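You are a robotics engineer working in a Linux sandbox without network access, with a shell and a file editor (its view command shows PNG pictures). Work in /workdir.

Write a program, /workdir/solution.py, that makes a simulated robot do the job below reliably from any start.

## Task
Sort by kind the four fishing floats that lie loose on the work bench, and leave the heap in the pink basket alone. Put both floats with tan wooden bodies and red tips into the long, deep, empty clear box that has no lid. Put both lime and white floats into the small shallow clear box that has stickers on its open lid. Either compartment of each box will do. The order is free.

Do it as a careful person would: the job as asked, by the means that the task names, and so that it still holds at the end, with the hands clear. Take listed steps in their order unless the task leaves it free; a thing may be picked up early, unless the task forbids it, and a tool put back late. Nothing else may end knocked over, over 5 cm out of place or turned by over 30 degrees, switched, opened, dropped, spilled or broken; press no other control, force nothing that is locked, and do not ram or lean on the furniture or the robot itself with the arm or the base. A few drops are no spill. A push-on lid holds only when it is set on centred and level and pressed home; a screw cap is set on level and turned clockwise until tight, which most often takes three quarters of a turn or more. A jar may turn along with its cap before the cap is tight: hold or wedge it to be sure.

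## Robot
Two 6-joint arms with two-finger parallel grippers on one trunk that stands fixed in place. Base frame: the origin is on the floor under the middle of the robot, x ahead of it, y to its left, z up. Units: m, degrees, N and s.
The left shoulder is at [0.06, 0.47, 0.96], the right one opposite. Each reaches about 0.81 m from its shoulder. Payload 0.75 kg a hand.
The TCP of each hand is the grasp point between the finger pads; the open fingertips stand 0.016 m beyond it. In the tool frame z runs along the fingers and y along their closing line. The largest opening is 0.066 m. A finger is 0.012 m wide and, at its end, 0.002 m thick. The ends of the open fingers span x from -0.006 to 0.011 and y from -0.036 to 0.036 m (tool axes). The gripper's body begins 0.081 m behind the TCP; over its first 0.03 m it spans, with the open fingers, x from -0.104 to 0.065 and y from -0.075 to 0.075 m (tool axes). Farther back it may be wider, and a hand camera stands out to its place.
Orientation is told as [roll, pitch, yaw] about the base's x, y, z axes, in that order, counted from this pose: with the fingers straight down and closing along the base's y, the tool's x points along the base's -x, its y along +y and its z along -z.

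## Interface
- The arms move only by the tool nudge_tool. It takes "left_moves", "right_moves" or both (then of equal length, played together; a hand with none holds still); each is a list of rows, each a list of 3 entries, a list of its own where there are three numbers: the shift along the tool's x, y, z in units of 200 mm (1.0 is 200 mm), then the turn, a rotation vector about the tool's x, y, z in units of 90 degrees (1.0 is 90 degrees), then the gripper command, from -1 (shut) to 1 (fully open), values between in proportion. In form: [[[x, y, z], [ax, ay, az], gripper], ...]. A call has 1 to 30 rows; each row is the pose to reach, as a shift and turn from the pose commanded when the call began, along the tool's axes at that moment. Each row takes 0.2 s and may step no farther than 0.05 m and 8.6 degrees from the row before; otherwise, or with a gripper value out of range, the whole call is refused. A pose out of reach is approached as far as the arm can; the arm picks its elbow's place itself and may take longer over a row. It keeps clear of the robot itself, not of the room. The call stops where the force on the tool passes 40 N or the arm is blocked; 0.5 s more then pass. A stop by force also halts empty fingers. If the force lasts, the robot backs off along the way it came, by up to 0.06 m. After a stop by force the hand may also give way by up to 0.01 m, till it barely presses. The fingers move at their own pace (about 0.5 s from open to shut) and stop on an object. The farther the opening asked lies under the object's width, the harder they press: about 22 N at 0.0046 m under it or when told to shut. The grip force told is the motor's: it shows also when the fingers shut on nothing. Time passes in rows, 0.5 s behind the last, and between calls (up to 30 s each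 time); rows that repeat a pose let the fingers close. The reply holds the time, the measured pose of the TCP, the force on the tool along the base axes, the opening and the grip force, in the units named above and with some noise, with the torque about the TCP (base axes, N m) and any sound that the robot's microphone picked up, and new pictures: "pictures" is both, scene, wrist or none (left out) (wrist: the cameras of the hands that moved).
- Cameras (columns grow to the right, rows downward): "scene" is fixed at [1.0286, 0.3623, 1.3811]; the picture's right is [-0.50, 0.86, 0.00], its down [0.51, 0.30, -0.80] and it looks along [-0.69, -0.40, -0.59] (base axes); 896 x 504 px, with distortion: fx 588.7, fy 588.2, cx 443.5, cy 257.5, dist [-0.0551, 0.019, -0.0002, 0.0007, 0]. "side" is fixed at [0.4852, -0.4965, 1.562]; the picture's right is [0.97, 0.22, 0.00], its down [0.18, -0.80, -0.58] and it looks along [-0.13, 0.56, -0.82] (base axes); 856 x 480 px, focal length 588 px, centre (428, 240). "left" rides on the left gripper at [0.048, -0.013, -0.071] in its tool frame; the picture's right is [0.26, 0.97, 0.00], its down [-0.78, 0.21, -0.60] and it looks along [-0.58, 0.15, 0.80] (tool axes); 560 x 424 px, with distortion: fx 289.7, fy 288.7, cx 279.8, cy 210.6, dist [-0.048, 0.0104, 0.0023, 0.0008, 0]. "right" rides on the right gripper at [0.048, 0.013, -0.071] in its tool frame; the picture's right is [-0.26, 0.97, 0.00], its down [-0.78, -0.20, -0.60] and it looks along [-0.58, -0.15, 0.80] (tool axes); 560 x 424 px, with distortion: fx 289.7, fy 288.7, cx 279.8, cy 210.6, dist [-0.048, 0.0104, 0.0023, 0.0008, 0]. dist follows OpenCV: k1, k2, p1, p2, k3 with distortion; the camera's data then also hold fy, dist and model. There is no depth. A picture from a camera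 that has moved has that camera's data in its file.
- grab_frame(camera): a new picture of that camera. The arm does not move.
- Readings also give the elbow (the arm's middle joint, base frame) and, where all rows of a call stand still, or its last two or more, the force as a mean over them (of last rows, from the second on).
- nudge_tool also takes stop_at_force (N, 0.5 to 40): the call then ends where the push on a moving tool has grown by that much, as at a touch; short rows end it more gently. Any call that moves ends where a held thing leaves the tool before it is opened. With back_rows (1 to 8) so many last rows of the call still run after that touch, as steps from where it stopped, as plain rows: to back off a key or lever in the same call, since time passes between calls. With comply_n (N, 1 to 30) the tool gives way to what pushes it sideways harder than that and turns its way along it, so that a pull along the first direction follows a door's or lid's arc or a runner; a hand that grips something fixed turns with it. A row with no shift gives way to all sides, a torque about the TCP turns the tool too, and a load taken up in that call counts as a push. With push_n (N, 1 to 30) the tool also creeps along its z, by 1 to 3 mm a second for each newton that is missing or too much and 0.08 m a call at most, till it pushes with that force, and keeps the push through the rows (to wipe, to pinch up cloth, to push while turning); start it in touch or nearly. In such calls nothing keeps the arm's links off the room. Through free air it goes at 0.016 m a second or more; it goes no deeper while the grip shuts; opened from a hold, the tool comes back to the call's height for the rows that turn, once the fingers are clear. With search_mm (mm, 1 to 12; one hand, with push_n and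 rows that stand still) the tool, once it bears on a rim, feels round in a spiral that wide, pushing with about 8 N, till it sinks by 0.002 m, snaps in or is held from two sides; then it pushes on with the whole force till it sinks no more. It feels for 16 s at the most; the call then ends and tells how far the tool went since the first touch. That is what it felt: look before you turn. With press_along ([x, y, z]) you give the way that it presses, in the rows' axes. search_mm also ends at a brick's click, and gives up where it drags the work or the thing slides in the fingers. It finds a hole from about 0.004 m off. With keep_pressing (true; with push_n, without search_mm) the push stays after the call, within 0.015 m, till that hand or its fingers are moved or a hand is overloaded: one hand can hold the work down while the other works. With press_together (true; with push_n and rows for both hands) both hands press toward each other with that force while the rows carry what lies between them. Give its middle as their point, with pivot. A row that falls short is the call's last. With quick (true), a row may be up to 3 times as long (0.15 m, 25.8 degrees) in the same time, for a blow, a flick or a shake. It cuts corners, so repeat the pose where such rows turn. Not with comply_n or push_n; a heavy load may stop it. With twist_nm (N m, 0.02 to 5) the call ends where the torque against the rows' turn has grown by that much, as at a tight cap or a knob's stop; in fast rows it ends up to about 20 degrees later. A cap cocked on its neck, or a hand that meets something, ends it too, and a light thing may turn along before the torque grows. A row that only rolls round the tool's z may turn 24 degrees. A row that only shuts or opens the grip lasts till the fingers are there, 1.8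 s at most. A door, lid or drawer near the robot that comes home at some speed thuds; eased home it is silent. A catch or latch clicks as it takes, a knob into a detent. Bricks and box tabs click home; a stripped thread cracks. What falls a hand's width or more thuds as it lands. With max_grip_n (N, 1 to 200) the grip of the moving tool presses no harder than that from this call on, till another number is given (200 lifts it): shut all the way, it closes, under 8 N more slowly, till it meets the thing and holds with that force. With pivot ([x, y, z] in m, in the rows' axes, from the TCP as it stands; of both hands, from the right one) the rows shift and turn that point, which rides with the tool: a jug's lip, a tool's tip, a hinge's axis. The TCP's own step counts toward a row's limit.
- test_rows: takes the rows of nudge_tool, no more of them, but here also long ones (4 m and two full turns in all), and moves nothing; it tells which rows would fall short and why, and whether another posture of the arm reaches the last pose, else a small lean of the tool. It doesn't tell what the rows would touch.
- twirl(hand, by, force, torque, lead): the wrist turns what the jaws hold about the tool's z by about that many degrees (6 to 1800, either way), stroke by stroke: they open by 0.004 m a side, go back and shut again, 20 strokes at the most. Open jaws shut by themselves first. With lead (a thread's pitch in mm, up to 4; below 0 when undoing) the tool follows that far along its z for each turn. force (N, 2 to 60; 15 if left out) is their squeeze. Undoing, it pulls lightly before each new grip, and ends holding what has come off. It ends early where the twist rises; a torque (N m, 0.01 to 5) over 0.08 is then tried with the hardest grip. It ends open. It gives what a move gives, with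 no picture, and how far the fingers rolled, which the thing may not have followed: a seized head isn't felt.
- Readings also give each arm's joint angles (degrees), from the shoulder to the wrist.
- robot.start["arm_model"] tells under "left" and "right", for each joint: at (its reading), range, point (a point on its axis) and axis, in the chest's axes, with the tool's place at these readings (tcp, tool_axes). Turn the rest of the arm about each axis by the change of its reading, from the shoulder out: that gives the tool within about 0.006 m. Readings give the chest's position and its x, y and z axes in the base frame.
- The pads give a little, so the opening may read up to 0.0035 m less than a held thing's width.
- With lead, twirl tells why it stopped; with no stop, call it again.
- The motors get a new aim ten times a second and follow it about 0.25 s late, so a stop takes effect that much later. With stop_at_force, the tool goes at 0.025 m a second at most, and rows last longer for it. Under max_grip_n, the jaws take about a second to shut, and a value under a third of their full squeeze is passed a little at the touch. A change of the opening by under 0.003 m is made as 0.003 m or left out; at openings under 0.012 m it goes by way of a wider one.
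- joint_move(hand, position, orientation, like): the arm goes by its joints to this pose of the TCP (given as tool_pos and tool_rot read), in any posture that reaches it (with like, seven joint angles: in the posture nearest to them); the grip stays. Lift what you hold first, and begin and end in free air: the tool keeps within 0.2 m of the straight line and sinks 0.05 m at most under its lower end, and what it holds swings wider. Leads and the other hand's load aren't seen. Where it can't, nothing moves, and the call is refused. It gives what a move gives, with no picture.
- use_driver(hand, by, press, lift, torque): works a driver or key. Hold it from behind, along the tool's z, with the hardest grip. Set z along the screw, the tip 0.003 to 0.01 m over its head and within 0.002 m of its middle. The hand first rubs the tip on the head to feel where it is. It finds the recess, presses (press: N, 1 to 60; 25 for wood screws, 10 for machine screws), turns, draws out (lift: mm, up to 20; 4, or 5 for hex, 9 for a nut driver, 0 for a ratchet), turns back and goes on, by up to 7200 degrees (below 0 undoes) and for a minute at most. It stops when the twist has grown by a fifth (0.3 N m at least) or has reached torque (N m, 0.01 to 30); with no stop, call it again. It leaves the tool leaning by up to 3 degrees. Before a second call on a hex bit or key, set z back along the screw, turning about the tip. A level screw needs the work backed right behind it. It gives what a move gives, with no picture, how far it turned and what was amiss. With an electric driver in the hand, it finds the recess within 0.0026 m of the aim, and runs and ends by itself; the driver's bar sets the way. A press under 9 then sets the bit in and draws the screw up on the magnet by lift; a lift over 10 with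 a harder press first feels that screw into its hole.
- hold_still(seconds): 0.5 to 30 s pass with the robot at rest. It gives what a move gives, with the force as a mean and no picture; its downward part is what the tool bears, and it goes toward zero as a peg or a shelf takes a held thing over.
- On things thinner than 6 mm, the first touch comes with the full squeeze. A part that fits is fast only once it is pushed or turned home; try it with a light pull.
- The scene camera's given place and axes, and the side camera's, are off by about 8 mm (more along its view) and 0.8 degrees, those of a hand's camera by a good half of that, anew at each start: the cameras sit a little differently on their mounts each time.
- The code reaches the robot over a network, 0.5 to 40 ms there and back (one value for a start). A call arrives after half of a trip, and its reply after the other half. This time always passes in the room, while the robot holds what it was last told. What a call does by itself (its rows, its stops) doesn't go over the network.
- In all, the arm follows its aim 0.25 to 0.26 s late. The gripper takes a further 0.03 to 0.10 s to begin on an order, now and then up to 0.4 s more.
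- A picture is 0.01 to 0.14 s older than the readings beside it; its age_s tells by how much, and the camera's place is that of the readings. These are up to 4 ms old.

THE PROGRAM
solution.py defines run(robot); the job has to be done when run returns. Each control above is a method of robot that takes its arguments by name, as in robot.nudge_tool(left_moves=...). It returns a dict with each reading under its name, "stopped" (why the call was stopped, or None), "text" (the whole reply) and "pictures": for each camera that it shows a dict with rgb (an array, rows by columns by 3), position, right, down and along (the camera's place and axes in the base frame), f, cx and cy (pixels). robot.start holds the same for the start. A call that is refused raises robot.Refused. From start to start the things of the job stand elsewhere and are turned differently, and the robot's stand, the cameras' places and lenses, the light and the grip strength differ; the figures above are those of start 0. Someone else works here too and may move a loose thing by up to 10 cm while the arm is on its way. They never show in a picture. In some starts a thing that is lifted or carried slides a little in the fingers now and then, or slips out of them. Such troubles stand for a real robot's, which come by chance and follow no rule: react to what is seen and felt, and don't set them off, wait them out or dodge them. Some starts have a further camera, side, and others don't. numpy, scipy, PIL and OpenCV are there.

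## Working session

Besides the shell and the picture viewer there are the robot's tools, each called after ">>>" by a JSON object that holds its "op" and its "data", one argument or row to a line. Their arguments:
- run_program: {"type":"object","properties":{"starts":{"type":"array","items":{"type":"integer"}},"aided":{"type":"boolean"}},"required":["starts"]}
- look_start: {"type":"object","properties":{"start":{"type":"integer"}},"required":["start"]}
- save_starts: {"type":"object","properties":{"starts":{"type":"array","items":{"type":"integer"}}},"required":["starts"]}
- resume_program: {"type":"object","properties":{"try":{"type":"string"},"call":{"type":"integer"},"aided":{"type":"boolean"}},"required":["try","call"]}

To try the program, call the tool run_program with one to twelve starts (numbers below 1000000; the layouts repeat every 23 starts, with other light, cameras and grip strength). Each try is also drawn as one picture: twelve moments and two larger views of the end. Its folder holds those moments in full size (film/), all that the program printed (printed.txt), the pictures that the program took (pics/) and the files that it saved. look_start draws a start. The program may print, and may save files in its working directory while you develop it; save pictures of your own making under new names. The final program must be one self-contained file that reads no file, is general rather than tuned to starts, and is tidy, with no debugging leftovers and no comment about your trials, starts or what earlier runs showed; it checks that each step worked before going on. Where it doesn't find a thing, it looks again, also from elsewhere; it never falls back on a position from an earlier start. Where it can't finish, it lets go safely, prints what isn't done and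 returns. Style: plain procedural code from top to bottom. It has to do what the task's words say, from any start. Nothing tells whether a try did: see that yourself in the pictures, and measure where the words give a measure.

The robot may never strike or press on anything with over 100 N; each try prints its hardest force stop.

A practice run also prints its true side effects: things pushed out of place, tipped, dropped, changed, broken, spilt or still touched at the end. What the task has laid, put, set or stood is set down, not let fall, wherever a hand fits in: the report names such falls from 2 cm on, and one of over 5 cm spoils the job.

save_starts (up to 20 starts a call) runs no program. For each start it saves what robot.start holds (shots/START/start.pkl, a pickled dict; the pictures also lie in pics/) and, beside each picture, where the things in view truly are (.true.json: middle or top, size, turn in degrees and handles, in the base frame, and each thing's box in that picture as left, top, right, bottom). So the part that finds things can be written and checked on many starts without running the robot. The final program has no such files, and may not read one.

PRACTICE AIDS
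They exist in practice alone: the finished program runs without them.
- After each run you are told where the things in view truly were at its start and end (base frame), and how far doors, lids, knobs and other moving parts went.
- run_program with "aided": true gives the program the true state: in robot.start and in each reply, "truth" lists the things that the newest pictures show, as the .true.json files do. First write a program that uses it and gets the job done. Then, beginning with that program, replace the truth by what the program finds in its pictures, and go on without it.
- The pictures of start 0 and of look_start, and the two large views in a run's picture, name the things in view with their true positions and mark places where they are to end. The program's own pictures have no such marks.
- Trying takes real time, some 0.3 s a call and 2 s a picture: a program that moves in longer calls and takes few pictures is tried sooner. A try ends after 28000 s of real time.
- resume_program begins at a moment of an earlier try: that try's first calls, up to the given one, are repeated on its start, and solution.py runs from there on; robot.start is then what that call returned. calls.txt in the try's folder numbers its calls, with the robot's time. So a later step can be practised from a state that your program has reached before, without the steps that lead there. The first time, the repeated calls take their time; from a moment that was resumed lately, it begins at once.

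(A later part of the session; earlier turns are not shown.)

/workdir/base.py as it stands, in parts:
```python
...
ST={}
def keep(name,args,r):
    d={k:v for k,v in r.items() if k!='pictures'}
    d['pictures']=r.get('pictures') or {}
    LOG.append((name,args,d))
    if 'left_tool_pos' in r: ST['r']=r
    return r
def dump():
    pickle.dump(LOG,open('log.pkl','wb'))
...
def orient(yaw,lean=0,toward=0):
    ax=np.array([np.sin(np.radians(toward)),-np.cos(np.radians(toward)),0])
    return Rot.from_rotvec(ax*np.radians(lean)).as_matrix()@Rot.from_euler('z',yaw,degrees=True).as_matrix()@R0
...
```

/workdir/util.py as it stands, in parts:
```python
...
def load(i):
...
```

```bash
cd /workdir; ls runs/003_start0 runs/003_start0/pics | head -30; cut -c1-420 runs/003_start0/printed.txt; head -5 runs/003_start0/calls.txt | cut -c1-300
```

```text
runs/003_start0:
calls.txt
film
film.png
log.pkl
pics
printed.txt
solution.py

runs/003_start0/pics:
000_left.json
000_left.png
000_right.json
000_right.png
000_scene.json
000_scene.png
000_side.json
000_side.png
001_left.json
001_left.png
001_right.json
001_right.png
002_left.json
002_left.png
002_right.json
002_right.png
003_left.json
003_left.png
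003_right.json
003_right.png
0.3 0.0429 0.0429 0.1
-0.3 0.023 0.023 0.1
-1 0.0 0.0 17.6
1 0.0659 0.0659 0.1
t: 4.2
left_tool_pos: [0.3657, 0.204, 1.0081]
left_tool_rot: [0.5, 0.4, -0.1]
left_contact_force: [-0.7, 1.0, 0.1]
left_mean force: [-0.59, 1.32, -0.37]
left_torque: [-0.07, 0.04, -0.01]
left_width: 0.0659
left_grasp_force: 0.1
left_joint angles: [41.1, 9.8, 0.0, 87.4, -0.1, 83.4, 40.9]
left_elbow: [0.143, 0.398, 1.246]
right_tool_pos: [0.2697, -0.1063, 1.0799]
right_tool_rot: [-0.5, 0.2, 0.0]
right_contact_force: [-0.2, -1.9, -1.8]
right_mean force: [-0.22, -1.76, -1.06]
right_torque: [0.1, 0.0, 0.03]
right_width: 0.0659
right_grasp_force: 0.1
right_joint angles: [60.1, 12.8, 0.0, 69.4, -0.1, 98.3, 60.0]
right_elbow: [0.1221, -0.362, 1.2388]
left joints allow a turn about the tool's z of: [210.0, -130.0]
right joints allow a turn about the tool's z of: [110.0, -230.0]
chest position: [-0.0001, -0.0001, 0.9598]
chest axes: [[1.0, 0.0, 0.0], [0.0, 1.0, 0.0], [0.0, 0.0, 1.0]]
left t=6.6 err [-25.6  -1.4   0.6] [-0.2 -0.1  8.5] F [-15.0, 8.2, -5.6] w 0.0659 0.1 None q [29.7, 50.1, 0.0, 17.7, 0.1, 112.2, -31.8]
left t=7.6 err [-22.2   0.3  -0.4] [ -0.3  -0.5 -30.7] F [-11.1, 5.8, -3.1] w 0.0235 0.2 None q [29.4, 51.5, 0.0, 15.2, 0.1, 113.0, -26.3]
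left t=8.6 err [-21.1   0.9  -1. ] [ -0.   -0.5 -68.5] F [-8.6, 3.9, -1.8] w 0.0659 0.1 None q [29.3, 52.0, 0.0, 14.3, 0.1, 113.3, -19.2]
left t=9.4 err [-21.3   2.1  -0.5] [-0.2 -0.3 11. ] F [-2.1, 1.5, 2.6] w 0.0659 0.0 None q [29.2, 52.3, 0.0, 13.5, 0.0, 113.9, -19.8]
left t=11.3 err [2.5 2.4 3.9] [-0.4  0.  -0.2] F [3.6, -1.7, 5.8] w 0.0235 0.2 None q [35.1, 49.9, 0.0, 37.5, 0.3, 82.4, -0.1]
left t=12.3 err [ 0.3  0.  -2. ] [-0.1  0.1  0.3] F [5.9, -2.8, 6.0] w 0.0235 0.1 None q [35.5, 50.1, 0.0, 38.4, 0.0, 81.6, 0.8]
left t=13.6 err [-0.9 -0.6 -3. ] [ 0.5 -0.   0.1] F [6.5, -5.3, 5.1] w 0.0235 0.1 None q [39.0, 55.0, 0.0, 39.8, -2.4, 60.7, 4.6]
left t=14.6 err [-1.8 -1.7 -3. ] [0.2 0.3 0.1] F [-1.4, 0.4, 3.3] w 0.0235 0.0 None q [39.0, 55.0, 0.0, 39.8, -1.9, 60.7, 4.6]
left t=17.7 err [ -0.7   1.2 -10.3] [ 0.3  0.5 -0.5] F [17.1, -13.6, 2.0] w 0.0235 0.0 None q [38.6, 55.0, 0.0, 41.1, -1.4, 59.6, 83.5]
left t=18.6 err [-0.9  2.4 -9.6] [ 0.4  0.7 -0.1] F [-6.1, 5.5, -5.8] w 0.0235 0.0 None q [38.6, 55.0, 0.0, 40.8, -1.6, 60.0, 84.0]
left t=19.8 err [ 1.3  0.9 -3.4] [0.5 0.4 0.3] F [23.0, -17.8, -2.6] w 0.0235 0.0 None q [38.8, 47.2, 0.0, 57.9, -3.7, 40.7, 86.0]
left t=20.7 err [ 0.2 -0.2  0. ] [-0.2 -0.3  0.1] F [22.7, -18.3, -2.2] w 0.0235 0.0 None q [39.0, 46.4, 0.0, 59.2, -3.6, 39.2, 86.0]
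left t=23.9 err [-1.1 -4.2 26.5] [-1.5 -1.5  0. ] F [-24.0, 15.6, -1.3] w 0.0235 0.1 None q [35.1, 49.9, 0.0, 50.0, 0.4, 43.0, 0.0]
left t=24.8 err [0.  0.  2.3] [ 0.  -0.  -0.1] F [-10.6, 6.4, 3.8] w 0.0235 0.1 None q [34.8, 52.4, 0.0, 49.1, 0.3, 43.6, -0.5]
left t=28.3 err [ 1.6  0.1 -2.7] [-0. -0.  0.] F [-0.9, -0.5, 3.1] w 0.0235 0.1 None q [34.7, 53.0, 0.0, 48.8, 0.2, 43.2, -90.4]
left t=29.3 err [ 1.1  0.5 -3.7] [ 0.2  0.1 -0.1] F [8.3, -5.9, 1.7] w 0.0235 0.1 None q [34.7, 53.0, 0.0, 49.0, 0.2, 43.2, -90.5]
left t=32.8 err [  0.4   2.2 -16.3] [ 1.2  0.6 -0.2] F [20.1, -16.2, -2.0] w 0.0235 0.1 None q [43.4, 42.5, 0.0, 58.6, -0.4, 80.3, 8.3]
left t=33.7 err [-1.8  1.4 -2. ] [0.3 0.5 0.2] F [7.2, -6.3, -6.6] w 0.0235 0.1 None q [43.5, 40.9, 0.0, 58.6, 0.1, 81.1, 8.6]
left t=35.5 err [ 3.1 -4.7 26.9] [-1.9 -1.8 -0.1] F [2.4, -2.1, 4.8] w 0.0235 0.1 None q [43.6, 41.2, 0.0, 62.3, 0.1, 73.9, 43.3]
left t=36.4 err [-0.7 -0.8 -0.5] [0.1 0.2 0.1] F [2.4, -3.8, 6.5] w 0.0235 0.1 None q [43.6, 43.9, 0.0, 62.7, 0.1, 73.6, 43.6]
left t=39.1 err [  1.6  -0.6 -10.7] [0.3 0.8 0.1] F [14.9, -5.7, 0.4] w 0.0659 0.0 None q [19.4, 2.6, 0.0, 100.4, 0.0, 77.8, 19.5]
right t=41.5 err [-3.  -0.3  1.6] [0.3 0.1 0. ] F [-12.6, -11.6, -1.3] w 0.0232 0.0 None q [41.7, 27.0, 0.0, 78.2, 0.3, 74.6, 1.6]
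right t=42.4 err [1.  1.6 1. ] [ 0.3 -0.1  0.1] F [-12.5, -10.3, -2.1] w 0.0232 0.1 None q [41.6, 27.7, 0.0, 77.1, 0.2, 74.8, 1.4]
right t=43.8 err [2.6 1.2 4.4] [ 0.1 -0.3 -0.3] F [2.4, 1.2, 4.8] w 0.0232 0.1 None q [38.4, 33.2, 0.0, 81.3, -0.1, 65.3, -21.3]
right t=44.7 err [ 0.4 -0.1 -1.4] [-0.2  0.1  0. ] F [-2.9, -0.9, 3.7] w 0.0232 0.1 None q [38.4, 33.5, 0.0, 81.9, -0.1, 64.7, -21.6]
right t=45.6 err [-0.4  0.   0.9] [ 0.3 -0.2  0. ] F [1.7, 1.4, 4.7] w 0.0232 0.1 None q [38.4, 35.7, 0.0, 84.0, 0.2, 60.0, -21.7]
right t=46.6 err [-2.  -1.3 -3.3] [-0.1  0.4 -0. ] F [-12.6, -8.3, 1.9] w 0.0232 0.1 None q [38.4, 36.2, 0.0, 84.0, 0.2, 60.3, -21.7]
right t=49.9 err [ 0.8 -1.1 -1. ] [-0.4  0.1  0.5] F [-10.8, -10.0, 0.0] w 0.0232 0.0 None q [38.4, 36.2, 0.0, 83.4, -0.3, 60.7, 68.0]
right t=50.9 err [-0.1 -0.2 -1.2] [-0.2  0.2  0.3] F [-4.7, -3.7, 1.0] w 0.0232 0.0 None q [38.4, 36.2, 0.0, 83.4, 0.0, 60.7, 68.1]
right t=54.0 err [ 0.3  0.8 -2.5] [ 0.2  0.  -0.3] F [8.1, 6.5, 1.0] w 0.0232 0.1 None q [38.4, 36.2, 0.0, 83.7, 0.2, 59.9, 148.6]
right t=54.9 err [-0.8 -0.6 -2.6] [-0.1  0.4 -0.3] F [-2.1, -2.2, -3.8] w 0.0232 0.0 None q [38.4, 36.2, 0.0, 83.7, 0.1, 60.4, 148.6]
right t=56.5 err [ -2.2  -1.7 -12.2] [ 0.3  0.9 84.1] F [-0.8, -0.5, -2.2] w 0.0232 0.1 None q [38.4, 36.2, 0.0, 83.7, 0.2, 60.9, 174.1]
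right t=57.2 err [ -1.5  -2.6 -12.3] [ 0.8  0.9 83.4] F [2.5, 2.4, -1.5] w 0.0232 0.1 None q [38.0, 36.2, 0.0, 83.7, 0.9, 60.9, 174.1]
right t=58.0 err [  38.4 -120.5  -32.3] [  1.6  -0.  163.4] F [-0.2, 0.1, -3.0] w 0.0232 0.1 None q [38.0, 36.2, 0.0, 83.7, 1.0, 60.9, 174.1]
right t=58.7 err [  39.1 -121.6  -32.2] [  2.3  -0.6 162.7] F [-4.1, -3.2, -2.6] w 0.0232 0.1 None q [37.6, 36.2, 0.0, 83.7, 1.7, 60.9, 174.1]
right t=59.5 err [ -60.  -152.6  -52.2] [-24.9 -28.  172.5] F [-4.6, -2.6, -4.2] w 0.0232 0.0 None q [37.2, 36.2, 0.0, 83.7, 2.3, 60.8, 174.1]
right t=60.2 err [ -58.6 -152.1  -50.8] [-24.6 -28.6 171.7] F [-6.6, -5.1, -4.4] w 0.0232 0.0 None q [36.9, 36.2, 0.0, 83.5, 3.0, 60.9, 174.1]
{'stopped': None, 'text': 'every row is in reach', 'every row is in reach': '', 'truth': [{'name': 'wooden float', 'centre': [0.609, 0.201, 0.766], 'size': [0.054, 0.012, 0.012], 'yaw': -57.0, 'tilt': 4, 'foot_top_z': [0.758, 0.774]}, {'name': 'deep sorting box', 'centre': [0.622, 0.085, 0.791], 'size': [0.216, 0.096, 0.062], 'yaw': -135.0, 'tilt': 0, 'foot_top_z': [0.76, 0.822]}, {'name': 'wooden float', 'centre': [
{'stopped': None, 'text': 'taken', 'taken': '', 'truth': [{'name': 'wooden float', 'centre': [0.609, 0.201, 0.766], 'size': [0.054, 0.012, 0.012], 'yaw': -57.0, 'tilt': 4, 'foot_top_z': [0.758, 0.774]}, {'name': 'deep sorting box', 'centre': [0.622, 0.085, 0.791], 'size': [0.216, 0.096, 0.062], 'yaw': -135.0, 'tilt': 0, 'foot_top_z': [0.76, 0.822]}, {'name': 'wooden float', 'centre': [0.513, 0.127, 0.766], 'size': [0
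1 1.0 s nudge_tool
2 1.9 s nudge_tool
3 2.9 s nudge_tool
4 4.2 s nudge_tool
5 6.6 s nudge_tool
```

```bash
cd /workdir; cat > lg.py <<'E'
import pickle,numpy as np,cv2,glob,sys
def log(run):
    return pickle.load(open(glob.glob(f'/workdir/runs/{run}*/log.pkl')[0],'rb'))
def sheet(ims,cols,name,q=88):
    ims=list(ims)
    h=max(i.shape[0] for i in ims); w=max(i.shape[1] for i in ims)
    ims=[cv2.copyMakeBorder(i,0,h-i.shape[0],0,w-i.shape[1],0) for i in ims]
    while len(ims)%cols: ims.append(np.zeros_like(ims[0]))
    cv2.imwrite(name,np.vstack([np.hstack(ims[j:j+cols]) for j in range(0,len(ims),cols)]),[1,q])
E
python3 -c "
from lg import *
L=log('003')
ims=[]
for k,(n,a,r) in enumerate(L):
    for c,p in r['pictures'].items():
        if c in('left','right') and (k in (1,2,3) and c=='left' or k in (10,12,14,18,20,22,27,29,31)):
            im=p['rgb'][:,:,::-1].copy(); cv2.putText(im,f'{k} {c}',(5,20),0,.7,(0,255,255),2); ims.append(im)
sheet(ims,3,'v/a.jpg')
print([(k,list(r['pictures'])) for k,(n,a,r) in enumerate(L)][:12])
"
```

```text
[(0, ['scene', 'right', 'left', 'side']), (1, ['right', 'left']), (2, ['right', 'left']), (3, ['right', 'left']), (4, ['right', 'left']), (5, ['scene', 'left']), (6, ['scene', 'left']), (7, ['scene', 'left']), (8, ['scene', 'left']), (9, []), (10, ['left']), (11, [])]
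```

View /workdir/v/a.jpg

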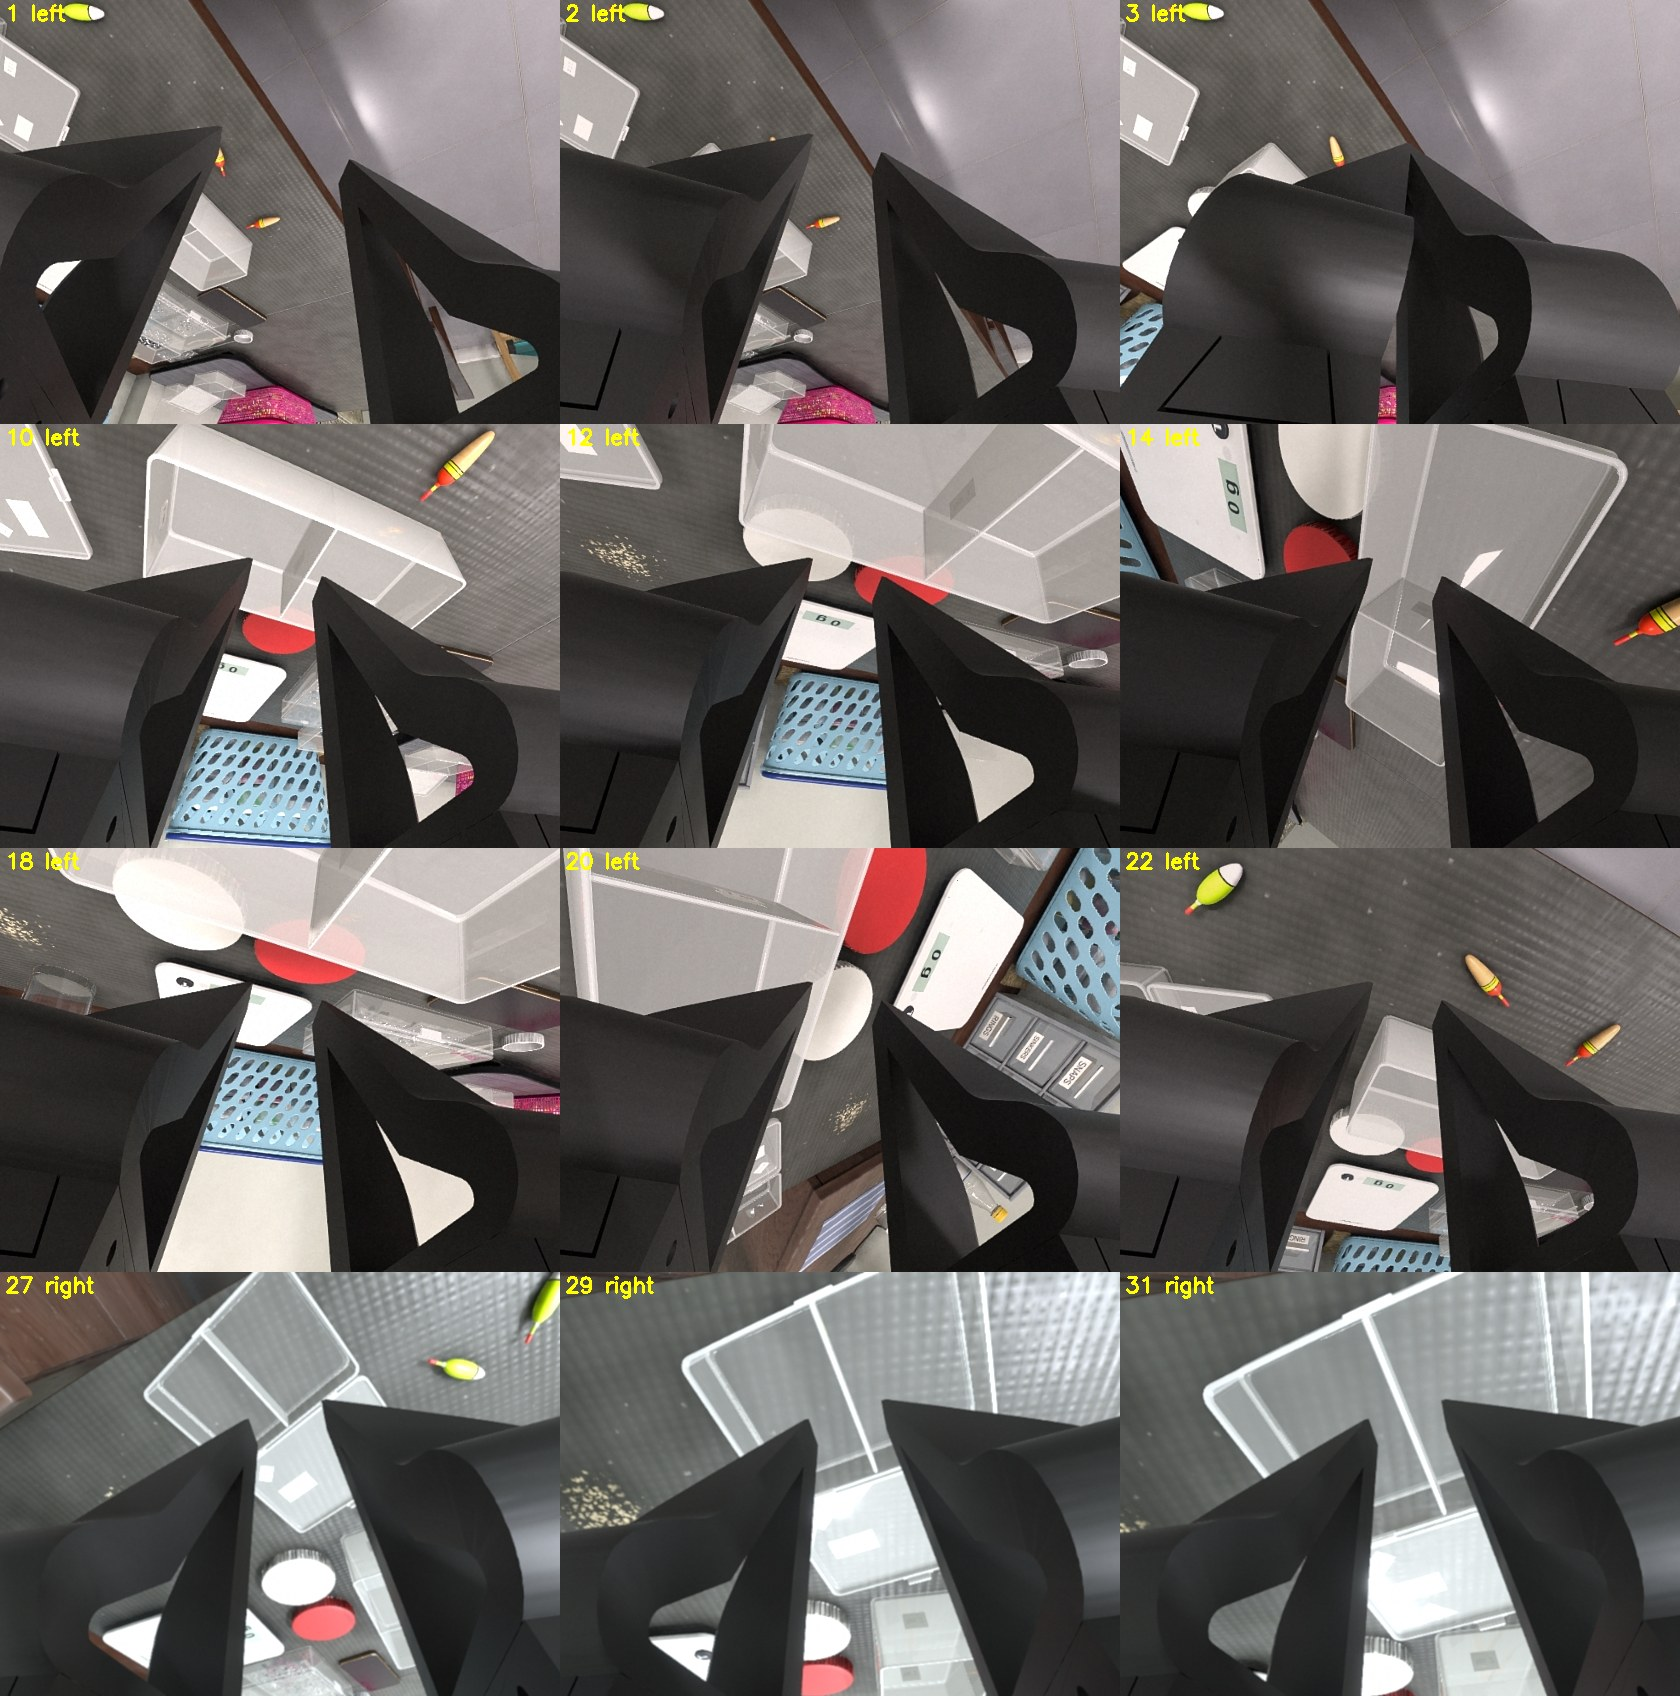

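```bash
cd /workdir; cat >> lg.py <<'E'
from scipy.spatial.transform import Rotation as Rot
R0=np.diag([-1.,1.,-1.])
def pose(h,r):
    return np.array(r[h+'_tool_pos']),Rot.from_euler('xyz',r[h+'_tool_rot'],degrees=True).as_matrix()@R0
def proj(p,X):
    A=np.array([p['right'],p['down'],p['along']]); c=(np.asarray(X)-p['position'])@A.T
    x=c[...,0]/c[...,2]; y=c[...,1]/c[...,2]
    k1,k2,p1,p2,k3=p.get('dist',np.zeros(5)); r2=x*x+y*y; s=1+r2*(k1+r2*(k2+r2*k3))
    return np.stack([p['f']*(x*s+2*p1*x*y+p2*(r2+2*x*x))+p['cx'],p.get('fy',p['f'])*(y*s+p1*(r2+2*y*y)+2*p2*x*y)+p['cy']],-1)
E
python3 -c "
from lg import *
L=log('003')
ims=[]
for k in (5,7,8):
    r=L[k][2]; p=r['pictures']['scene']; t,R=pose('left',r)
    print(t,r['left_tool_rot'],R.T@(p['position']-t))
    u=proj(p,t+R@[0,0,-0.05]); 
    im=cv2.getRectSubPix(p['rgb'][:,:,::-1].copy(),(280,260),tuple(map(float,u)))
    im=(255*(im/255.)**0.6).astype(np.uint8)
    ims.append(cv2.resize(im,None,fx=2.2,fy=2.2,interpolation=cv2.INTER_CUBIC))
sheet(ims,3,'v/a.jpg')
"
```

```text
[0.5344 0.1986 1.0206] [0.0, -0.2, -61.5] [-0.09320732  0.51242231 -0.36017684]
[0.5389 0.2009 1.019 ] [0.1, -0.5, -48.5] [-0.20675571  0.47433863 -0.35948213]
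[0.5387 0.2021 1.0195] [0.1, -0.3, -49.0] [-0.20238942  0.47546143 -0.35971595]
```

View /workdir/v/a.jpg

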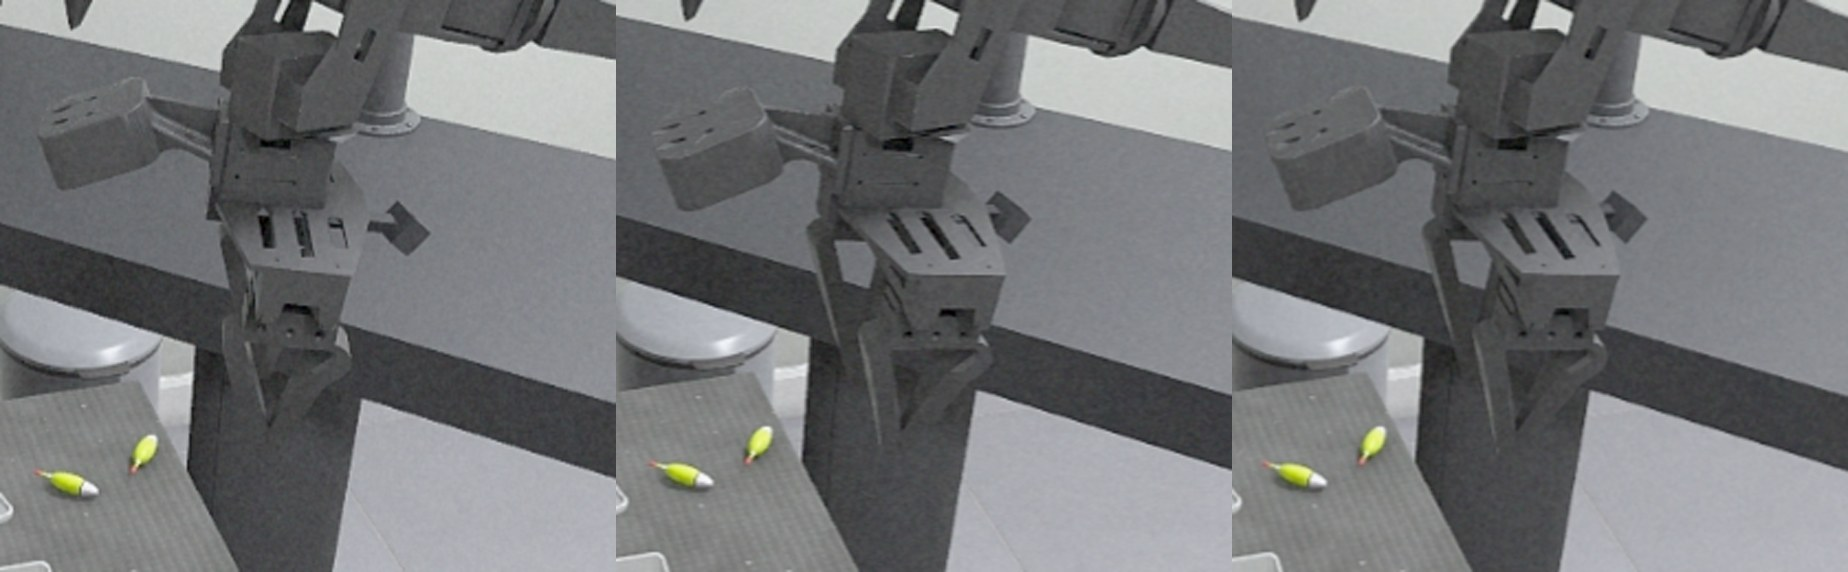

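```bash
cd /workdir; cat >> base.py <<'E'
CMD={}
def euler(R): return [float(v) for v in Rot.from_matrix(R@R0).as_euler('xyz',degrees=True)]
def jmove(robot,h,p,R):
    r=keep('jmove',dict(h=h,p=np.array(p),R=R),robot.joint_move(hand=h,position=[float(v) for v in p],orientation=euler(R),like=ST['r'][h+'_joint angles']))
    CMD[h]=(np.array(p,float),R); show(h,r); return r
def show(h,r):
    p,R=CMD[h]; p1,R1=pose(h)
    print('%s t=%.1f'%(h,r['t']),np.round(p,3),'err',np.round((p1-p)*1000,1),np.round(np.degrees(Rot.from_matrix(R1@R.T).as_rotvec()),1),'F',r[h+'_contact_force'],'w',r[h+'_width'],r[h+'_grasp_force'],r['stopped'])
def cmove(robot,h,p,R,g,step=0.03,pics=None,hold=1,**kw):
    p0,Ra=CMD[h]
    d=Ra.T@(np.array(p)-p0); w=Rot.from_matrix(Ra.T@R).as_rotvec()
    n=max(1,int(np.ceil(max(np.linalg.norm(d)/step,np.degrees(np.linalg.norm(w))/7))))
    n=min(n,30-hold)
    rows=[[list(d*k/n/0.2),list(np.degrees(w)*k/n/90),g] for k in range(1,n+1)]
    rows+=[rows[-1]]*hold
    a={h+'_moves':rows,**kw}
    if pics: a['pictures']=pics
    r=keep('nudge',dict(h=h,p=np.array(p),R=R,g=g),robot.nudge_tool(**a))
    CMD[h]=(np.array(p,float),R); show(h,r); return r
E
cat base.py > solution.py; cat >> solution.py <<'E'
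def run(robot):
    keep('start',None,robot.start)
    L='left'; Rr='right'
    jmove(robot,L,[0.45,0.35,1.05],orient(-10))
    cam=robot.start['pictures']['scene']['position']
    c=np.array([0.66,0.42,1.06]); v=(c-cam)/np.linalg.norm(c-cam)
    z=np.array([1.,0,-1]); z-=v*(z@v); z/=np.linalg.norm(z)
    x=v; y=np.cross(z,x)
    Rb=np.stack([x,y,z],1)
    for a in (0,45,90,135,-45,-90):
        R=Rb@Rot.from_euler('z',a,degrees=True).as_matrix()
        if a==-45: cmove(robot,L,c+z*0.05,Rb,1)
        for g in (1,-0.6):
            cmove(robot,L,c+z*0.05,R,g,pics='scene',hold=3)
    cmove(robot,L,c+z*0.05,Rb,1)
    jmove(robot,L,[0.45,0.15,0.95],orient(-35))
    rng=np.random.default_rng(0)
    for k in range(22):
        p=np.array([rng.uniform(.38,.56),rng.uniform(0.0,.25),rng.uniform(.88,.98)])
        d=p[:2]-[.06,.47]; az=np.degrees(np.arctan2(d[1],d[0])); rr=np.linalg.norm(d)
        lean=max(0,np.degrees(np.arcsin(np.clip((rr-0.55)/0.2,0,1))))+rng.uniform(0,8)
        cmove(robot,L,p,orient(az+rng.uniform(-80,80),lean,az),1,pics='wrist')
    jmove(robot,L,[0.4,0.4,1.0],orient(0))
    jmove(robot,Rr,[0.4,-0.12,0.98],orient(40))
    for k in range(22):
        p=np.array([rng.uniform(.33,.5),rng.uniform(-0.2,.03),rng.uniform(.86,.98)])
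        d=p[:2]-[.06,-.47]; az=np.degrees(np.arctan2(d[1],d[0])); rr=np.linalg.norm(d)
        lean=max(0,np.degrees(np.arcsin(np.clip((rr-0.55)/0.2,0,1))))+rng.uniform(0,8)
        cmove(robot,Rr,p,orient(az+rng.uniform(-80,80),lean,az),1,pics='wrist')
    # small steps and a touch on the bench
    R=orient(50); p=np.array([0.33,-0.09,0.84])
    cmove(robot,Rr,p+[0,0,.06],R,0)
    for dz in (0,-.005,-.01,-.005,0,.005,.01,.015,.02,.01,0,-.01,-.02,-.03,-.04,-.05,-.055,-.06,-.065,-.07,-.075,-.08,-.085,-.09,-.07,-.05,0):
        cmove(robot,Rr,p+[0,0,dz],R,0)
    dump()
E
```

```text
(no output)
```

>>> {"op": "run_program", "data": {
  "starts": [0]
}}

```text
start 0: the program ran to its end; ended at 171 s after 90 calls; force stops 1, the hardest at 46 N; side effects: none; picture: runs/004_start0/film.png
truly, at the start (base frame, m): wooden float middle [0.609, 0.201, 0.766], turned -57.0 degrees; deep sorting box middle [0.622, 0.085, 0.791], turned -135.0 degrees; wooden float middle [0.513, 0.127, 0.766], turned 22.0 degrees; large lime float middle [0.383, -0.02, 0.767], turned -83.0 degrees; labelled sorting box middle [0.44, -0.168, 0.775], turned -30.0 degrees; large lime float middle [0.325, 0.014, 0.767], turned 9.0 degrees; labelled sorting box lid middle [0.486, -0.088, 0.785], turned to 179.4 degrees (shut 0.0, open 182.0); white jar lid middle [0.654, -0.046, 0.767], turned -135.0 degrees
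truly, at the end (base frame, m): wooden float middle [0.609, 0.201, 0.766], turned -57.0 degrees; deep sorting box middle [0.622, 0.085, 0.791], turned -135.0 degrees; wooden float middle [0.513, 0.127, 0.766], turned 22.0 degrees; large lime float middle [0.383, -0.02, 0.767], turned -83.0 degrees; labelled sorting box middle [0.44, -0.168, 0.775], turned -30.0 degrees; large lime float middle [0.325, 0.014, 0.767], turned 9.0 degrees; labelled sorting box lid middle [0.486, -0.088, 0.785], turned to 179.4 degrees (shut 0.0, open 182.0); white jar lid middle [0.654, -0.046, 0.767], turned -135.0 degrees; scale tare button middle [0.731, -0.116, 0.779], slid to -0.0 (shut 0.0, open 0.002); red jar lid middle [0.728, 0.021, 0.767], turned -135.0 degrees; test glass middle [0.707, -0.311, 0.822], turned -135.0 degrees
truly, parts that move: labelled sorting box lid turns from 0 (shut) to 182 (open) degrees: 179.4 at the start, 179.4 to 179.4 on the way, 179.4 at the end; scale tare button slides from 0 (shut) to 2 (open) mm: -0 at the start, -0 to -0 on the way, -0 at the end; swivel box lid turns from 0 (shut) to 182 (open) degrees: -0 at the start, -0 to -0 on the way, -0 at the end
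.0] w 0.0329 0.1 None
right t=152.2 [ 0.33 -0.09  0.85] err [ -5.2  -5.7 -20.8] [-2.3  1.5  0.4] F [-0.5, 0.4, -8.2] w 0.0329 0.0 None
right t=153.1 [ 0.33  -0.09   0.855] err [ -5.8  -6.3 -22.9] [-2.5  1.7  0.4] F [-1.2, 0.2, -8.9] w 0.0329 0.1 None
right t=154.0 [ 0.33 -0.09  0.86] err [ -5.4  -5.5 -22.9] [-2.5  1.7  0.4] F [-1.5, 0.6, -8.5] w 0.0329 0.0 None
right t=154.9 [ 0.33 -0.09  0.85] err [ -3.   -3.1 -13.4] [-1.7  1.   0.3] F [6.8, 10.7, -0.5] w 0.0329 0.1 None
right t=155.9 [ 0.33 -0.09  0.84] err [-2.3 -1.9 -6.4] [-1.   0.6  0.3] F [4.0, 5.8, 2.6] w 0.0329 0.0 None
right t=156.8 [ 0.33 -0.09  0.83] err [-1.1 -0.3 -1.7] [-0.6  0.2  0.3] F [1.9, 3.4, 5.2] w 0.0329 0.0 None
right t=157.8 [ 0.33 -0.09  0.82] err [-1.4 -0.8 -1.6] [-0.6  0.2  0.3] F [-0.5, 1.7, 5.6] w 0.0329 0.1 None
right t=158.7 [ 0.33 -0.09  0.81] err [-1.  -0.4 -2.2] [-0.5  0.3  0.3] F [1.7, 1.9, 6.1] w 0.0329 0.0 None
right t=159.6 [ 0.33 -0.09  0.8 ] err [-1.3 -0.8 -1.6] [-0.5  0.3  0.3] F [1.1, 1.5, 5.7] w 0.0329 0.1 None
right t=160.6 [ 0.33 -0.09  0.79] err [-1.2 -0.7 -1.5] [-0.5  0.3  0.3] F [1.2, 3.1, 5.4] w 0.0329 0.1 None
right t=161.5 [ 0.33  -0.09   0.785] err [-1.3 -0.5 -1.7] [-0.4  0.2  0.3] F [1.0, 3.2, 5.1] w 0.0329 0.1 None
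right t=162.4 [ 0.33 -0.09  0.78] err [-0.9 -0.3 -2.3] [-0.5  0.3  0.3] F [1.2, 2.5, 4.8] w 0.0329 0.0 None
right t=163.3 [ 0.33  -0.09   0.775] err [-1.  -0.4  0.1] [-0.5  0.3  0.3] F [-0.3, 0.1, 9.3] w 0.0332 0.1 None
right t=164.3 [ 0.33 -0.09  0.77] err [-0.9 -0.2  5. ] [-0.4  0.2  0. ] F [-3.5, -2.1, 17.1] w 0.0332 0.0 None
right t=165.2 [ 0.33  -0.09   0.765] err [-0.7  0.   9.9] [-0.4  0.2 -0.3] F [-2.4, -1.1, 27.2] w 0.0332 0.4 None
right t=166.1 [ 0.33 -0.09  0.76] err [-0.6  0.1 14.8] [-0.3  0.1 -0.5] F [-4.9, -5.7, 32.6] w 0.0335 0.3 None
right t=167.1 [ 0.33  -0.09   0.755] err [-0.8 -0.1 20.2] [-0.4  0.2 -0.9] F [-4.0, -5.6, 1.9] w 0.0332 0.1 stopped in row 2 (right hand): the force on the tool passed its limit at 46 N (the readings are from after the stop); the commanded pose is now the measured one
right t=168.0 [ 0.33 -0.09  0.75] err [-0.7 -0.1 25.2] [-0.4  0.2 -0.9] F [-1.5, -2.1, 6.3] w 0.0332 0.1 None
right t=169.0 [ 0.33 -0.09  0.77] err [-4.3 -4.7  6.5] [-1.7  1.1 -0.9] F [0.1, 0.1, -8.6] w 0.0329 0.0 None
right t=169.9 [ 0.33 -0.09  0.79] err [-3.9 -4.6  6.5] [-1.7  1.1 -0.9] F [0.3, -0.4, -8.1] w 0.0329 0.1 None
right t=171.0 [ 0.33 -0.09  0.84] err [-2.5 -2.1  6.4] [-1.7  1.1 -0.9] F [0.1, 1.7, -7.8] w 0.0329 0.1 None
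```

```bash
cd /workdir; head -70 runs/004_start0/printed.txt | cut -c1-130; python3 -c "
from lg import *
L=log('004')
ims=[]
for k,(n,a,r) in enumerate(L):
  if k>0 and 'scene' in r['pictures']:
    p=r['pictures']['scene']; t,R=pose('left',r)
    c=R.T@(p['position']-t)
    u=proj(p,t+R@[0,0,-0.06]); 
    im=cv2.getRectSubPix(p['rgb'][:,:,::-1].copy(),(330,300),tuple(map(float,u)))
    im=(255*(im/255.)**0.6).astype(np.uint8)
    im=cv2.resize(im,None,fx=1.4,fy=1.4,interpolation=cv2.INTER_CUBIC)
    cv2.putText(im,f'{k} {np.round(c,2)}',(5,20),0,.6,(0,255,255),2);ims.append(im)
sheet(ims,4,'v/a.jpg')
"
```

```text
left t=1.3 [0.45 0.35 1.05] err [ -0.4  -1.2 -14.6] [ 0.4  2.  -0. ] F [-4.4, 1.8, -7.9] w 0.0659 0.0 None
left t=4.2 [0.693 0.42  1.022] err [ -3.   -1.1 -10. ] [ 0.1  1.4 -0. ] F [-20.2, 1.9, -2.8] w 0.0659 0.1 None
left t=5.9 [0.693 0.42  1.022] err [-1.5  0.1 -9.5] [ 0.3  1.1 -0.1] F [-4.2, 1.2, 1.8] w 0.0135 0.0 None
left t=8.5 [0.693 0.42  1.022] err [-1.6 -0.6 -9.5] [-0.   1.1  0. ] F [-8.0, -0.1, 1.1] w 0.0659 0.0 None
left t=10.1 [0.693 0.42  1.022] err [-1.6 -0.6 -9.5] [-0.   1.1  0. ] F [-8.0, 1.4, 0.0] w 0.0135 0.0 None
left t=12.6 [0.693 0.42  1.022] err [-1.8 -0.4 -9.8] [ 0.   1.2 -0. ] F [-22.3, 2.2, -5.8] w 0.0659 0.1 None
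left t=14.4 [0.693 0.42  1.022] err [-1.7 -0.2 -9.5] [ 0.1  1.2 -0.1] F [-21.4, 2.3, -5.7] w 0.0132 0.1 None
left t=16.9 [0.693 0.42  1.022] err [-0.9 -0.4 -8.6] [-0.1  0.9 -0. ] F [-3.5, 0.4, 2.8] w 0.0656 0.0 None
left t=18.7 [0.693 0.42  1.022] err [-0.8 -0.  -8.6] [ 0.   0.9 -0.1] F [-5.2, 1.6, 1.4] w 0.0132 0.0 None
left t=23.5 [0.693 0.42  1.022] err [-1.5 -0.7 -9.4] [ 0.2  1.2 -0.4] F [-12.8, 0.8, -2.3] w 0.0656 0.1 None
left t=26.0 [0.693 0.42  1.022] err [-1.1 -0.1 -8.7] [0.1 1.  0.1] F [-4.1, 0.5, 2.6] w 0.0656 0.1 None
left t=27.8 [0.693 0.42  1.022] err [-1.   0.4 -8.9] [0.3 0.9 0.1] F [-5.5, 0.6, 1.3] w 0.0127 0.1 None
left t=30.3 [0.693 0.42  1.022] err [-1.1  0.1 -9.2] [0.1 1.1 0.1] F [-1.9, 0.6, 2.1] w 0.0656 0.0 None
left t=31.9 [0.693 0.42  1.022] err [-1.   0.7 -9.1] [0.3 1.1 0.2] F [-4.9, 0.2, 0.6] w 0.0132 0.1 None
left t=35.2 [0.693 0.42  1.022] err [-0.7 -0.1 -9. ] [-0.2  1.   0.1] F [-11.1, 1.2, -2.2] w 0.0656 0.0 None
left t=36.7 [0.45 0.15 0.95] err [ 1.5  1.3 -3. ] [ 0.  -0.1  0. ] F [-4.9, 3.8, 0.5] w 0.0656 0.0 None
left t=38.8 [0.495 0.067 0.884] err [-2.7  3.9 -8.5] [ 1.   1.1 -0.1] F [-16.8, 15.9, 0.1] w 0.0656 0.1 None
left t=40.5 [0.544 0.152 0.953] err [ -3.5   0.2 -32.2] [ 2.   2.9 -0.2] F [-0.4, -0.7, -7.2] w 0.0656 0.0 None
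left t=42.7 [0.527 0.001 0.966] err [ -1.7   4.  -10.9] [1.1 1.  0.4] F [-17.0, 18.1, -2.5] w 0.0656 0.0 None
left t=45.2 [0.412 0.216 0.934] err [ -0.9  -1.8 -16.3] [1.  1.7 0.2] F [13.5, -11.1, -2.0] w 0.0656 0.0 None
left t=47.4 [0.385 0.031 0.947] err [-0.5  1.9 -7.6] [ 0.6  0.3 -0. ] F [-13.8, 20.7, -3.6] w 0.0656 0.2 None
left t=49.7 [0.449 0.249 0.978] err [ -1.3  -0.5 -19.1] [ 1.3  2.3 -0.3] F [15.7, -9.9, 1.0] w 0.0656 0.0 None
left t=51.9 [0.504 0.097 0.894] err [-3.7  3.9 -7.8] [0.9 1.3 0.5] F [-15.0, 13.7, 0.8] w 0.0656 0.1 None
left t=53.6 [0.436 0.121 0.969] err [  2.4   1.1 -23.8] [1.5 1.8 0.6] F [16.1, -14.7, -0.3] w 0.0656 0.0 None
left t=54.9 [0.483 0.08  0.939] err [-2.3  1.3 -7.7] [ 0.8  0.9 -0.6] F [-20.2, 17.2, -4.4] w 0.0656 0.1 None
left t=57.9 [0.54  0.057 0.942] err [-2.1  3.  -9. ] [ 0.9  1.1 -0.4] F [-10.3, 9.8, 0.6] w 0.0656 0.1 None
left t=61.0 [0.522 0.06  0.968] err [ -0.7   2.8 -14.1] [0.9 1.2 0.3] F [-17.4, 15.7, -6.4] w 0.0656 0.0 None
left t=63.4 [0.407 0.113 0.96 ] err [  1.8   1.4 -22.4] [1.6 1.8 0.1] F [16.4, -15.3, -1.0] w 0.0656 0.1 None
left t=65.3 [0.453 0.05  0.889] err [-1.8  4.1 -7.1] [ 1.3  1.1 -0.2] F [-13.2, 14.9, 0.5] w 0.0656 0.1 None
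left t=67.1 [0.501 0.05  0.974] err [ -1.9   1.2 -26.9] [ 1.7  2.  -0. ] F [-6.1, 5.3, -7.3] w 0.0656 0.0 None
left t=70.2 [0.493 0.232 0.924] err [ -1.4  -0.4 -21. ] [ 1.4  2.  -0.6] F [14.5, -9.5, -2.5] w 0.0656 0.1 None
left t=71.8 [0.457 0.155 0.98 ] err [ -0.2   2.3 -19.7] [1.3 1.7 0.4] F [-5.0, 4.4, -7.6] w 0.0656 0.0 None
left t=73.1 [0.516 0.124 0.933] err [-3.7  1.2 -7.8] [0.9 1.1 0.3] F [-17.0, 13.3, -1.2] w 0.0656 0.1 None
left t=75.4 [0.512 0.178 0.973] err [-1.4 -0.5 -6.9] [ 0.4  0.6 -0.4] F [-23.2, 14.5, -5.3] w 0.0656 0.1 None
left t=77.6 [0.547 0.242 0.881] err [ -3.1  -0.7 -14.5] [ 1.   2.  -0.5] F [11.9, -6.7, 0.7] w 0.0656 0.1 None
left t=79.9 [0.552 0.037 0.977] err [ -1.    3.3 -10.8] [1.1 1.2 0.4] F [-13.0, 11.1, -0.6] w 0.0656 0.0 None
left t=83.5 [0.466 0.058 0.96 ] err [ -1.3   2.4 -24.4] [1.9 1.8 0.5] F [-2.3, 2.5, -5.6] w 0.0656 0.0 None
left t=86.6 [0.477 0.111 0.973] err [-1.6  0.7 -7.7] [ 0.6  0.5 -0.5] F [-22.6, 19.5, -8.1] w 0.0656 0.1 None
left t=88.6 [0.4 0.4 1. ] err [  0.6  -1.3 -10.4] [ 0.5  2.  -0. ] F [14.5, -4.9, 2.8] w 0.0656 0.1 None
right t=90.0 [ 0.4  -0.12  0.98] err [-3.5 -1.7 -5.7] [-0.8  0.8 -0.3] F [-11.7, -11.4, -2.5] w 0.0659 0.0 None
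right t=92.0 [ 0.434 -0.193  0.946] err [ -2.8   0.1 -18.9] [-1.4  1.9  0.1] F [15.4, 12.0, 0.6] w 0.0659 0.1 None
right t=95.5 [0.417 0.014 0.868] err [-1.9 -5.2 -9.4] [-1.   0.7  0.1] F [-10.7, -16.0, 1.0] w 0.0659 0.0 None
right t=97.5 [ 0.389 -0.101  0.976] err [  0.5   0.4 -21.2] [-1.6  1.5 -0.2] F [10.7, 11.6, -1.5] w 0.0659 0.0 None
right t=99.2 [0.371 0.004 0.887] err [-1.7 -3.5 -7.5] [-1.2  0.8 -0.6] F [-11.8, -17.2, 0.4] w 0.0659 0.1 None
right t=100.7 [ 0.43  -0.073  0.957] err [ -3.2  -0.2 -30.1] [-2.3  2.2  0.1] F [0.2, 2.5, -7.9] w 0.0659 0.1 None
right t=102.3 [ 0.4   -0.012  0.935] err [ -0.3  -3.2 -26.7] [-2.5  1.7 -0.3] F [15.5, 19.5, 0.5] w 0.0659 0.1 None
right t=103.6 [ 0.424 -0.063  0.962] err [-2.6  0.4 -7.1] [-0.6  0.6 -0. ] F [-18.2, -19.7, -5.5] w 0.0659 0.1 None
right t=106.0 [ 0.485 -0.19   0.959] err [ -1.7   0.4 -22.5] [-1.5  2.2 -0.3] F [8.8, 5.5, -3.5] w 0.0659 0.0 None
right t=108.7 [ 0.332 -0.116  0.869] err [ -1.2  -4.4 -16.6] [-1.8  1.6  0.3] F [9.7, 12.4, -4.1] w 0.0659 0.0 None
right t=110.9 [0.449 0.017 0.875] err [ -2.9  -5.2 -10.3] [-1.1  1.  -0.3] F [-10.5, -15.4, 1.8] w 0.0659 0.1 None
right t=115.0 [ 0.395 -0.101  0.919] err [  0.1  -2.1 -21.7] [-1.7  1.7 -0.4] F [12.9, 13.3, -2.9] w 0.0659 0.0 None
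right t=117.2 [ 0.383 -0.138  0.964] err [ -1.2   0.6 -18.9] [-1.7  1.4  0.5] F [11.6, 12.9, 0.1] w 0.0659 0.1 None
right t=120.1 [0.389 0.029 0.898] err [-0.6 -3.8 -8.9] [-0.7  0.5 -0.4] F [-13.1, -19.3, -2.3] w 0.0659 0.2 None
right t=121.8 [ 0.468 -0.046  0.975] err [ -2.2  -1.  -32.8] [-2.7  2.3  0.5] F [0.7, 1.7, -8.4] w 0.0659 0.0 None
right t=123.6 [ 0.476 -0.143  0.877] err [ -3.4  -0.1 -13.5] [-1.   1.4  0.5] F [9.9, 7.4, 1.6] w 0.0659 0.1 None
right t=125.5 [ 0.358 -0.109  0.969] err [  2.5  -0.1 -19.6] [-1.5  1.3  0. ] F [11.7, 13.4, -1.2] w 0.0659 0.0 None
right t=128.3 [ 0.363 -0.079  0.923] err [-0.7 -3.1 -6.7] [-0.7  0.6 -0.5] F [-9.1, -12.5, -1.3] w 0.0659 0.0 None
right t=131.5 [ 0.427 -0.199  0.953] err [ -1.9   0.6 -17.5] [-1.6  1.9  0.4] F [13.8, 11.6, 0.5] w 0.0659 0.0 None
right t=132.9 [ 0.384 -0.157  0.941] err [-0.9 -3.1 -4.7] [-0.6  0.7 -0.1] F [-9.9, -11.3, -2.7] w 0.0659 0.2 None
right t=135.0 [0.432 0.021 0.869] err [ -2.9  -5.1 -10.1] [-1.2  0.9 -0.5] F [-11.4, -15.8, 1.3] w 0.0659 0.0 None
right t=138.9 [ 0.36  -0.111  0.868] err [ -3.3  -1.6 -18.8] [-1.7  1.4  0.3] F [9.7, 13.1, -4.8] w 0.0659 0.1 None
right t=143.1 [0.397 0.001 0.917] err [-0.7 -3.2 -8.6] [-0.7  0.3 -0.2] F [-10.4, -14.1, -1.4] w 0.0659 0.1 None
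right t=145.4 [ 0.33 -0.09  0.9 ] err [ -2.3  -0.9 -19.6] [-2.   1.2  0.5] F [8.5, 14.2, -3.4] w 0.0329 0.0 None
right t=146.6 [ 0.33 -0.09  0.84] err [-0.7  0.8 -2.1] [-0.6  0.2  0.4] F [2.4, 2.2, 4.5] w 0.0329 0.0 None
right t=147.5 [ 0.33  -0.09   0.835] err [-1.4  0.6 -2.7] [-0.5  0.3  0.4] F [0.9, 2.0, 6.3] w 0.0329 0.1 None
right t=148.4 [ 0.33 -0.09  0.83] err [-1.5  0.2 -2.1] [-0.6  0.2  0.4] F [1.6, 3.3, 5.0] w 0.0329 0.1 None
right t=149.4 [ 0.33  -0.09   0.835] err [-1.9 -0.3 -7.2] [-0.7  0.4  0.4] F [1.0, 2.6, 0.9] w 0.0329 0.1 None
right t=150.3 [ 0.33 -0.09  0.84] err [ -3.2  -2.3 -12. ] [-1.2  0.7  0.4] F [0.0, -0.5, -2.3] w 0.0329 0.0 None
right t=151.2 [ 0.33  -0.09   0.845] err [ -4.7  -4.5 -17. ] [-1.9  1.2  0.4] F [-1.3, -0.1, -7.0] w 0.0329 0.1 None
right t=152.2 [ 0.33 -0.09  0.85] err [ -5.2  -5.7 -20.8] [-2.3  1.5  0.4] F [-0.5, 0.4, -8.2] w 0.0329 0.0 None
```

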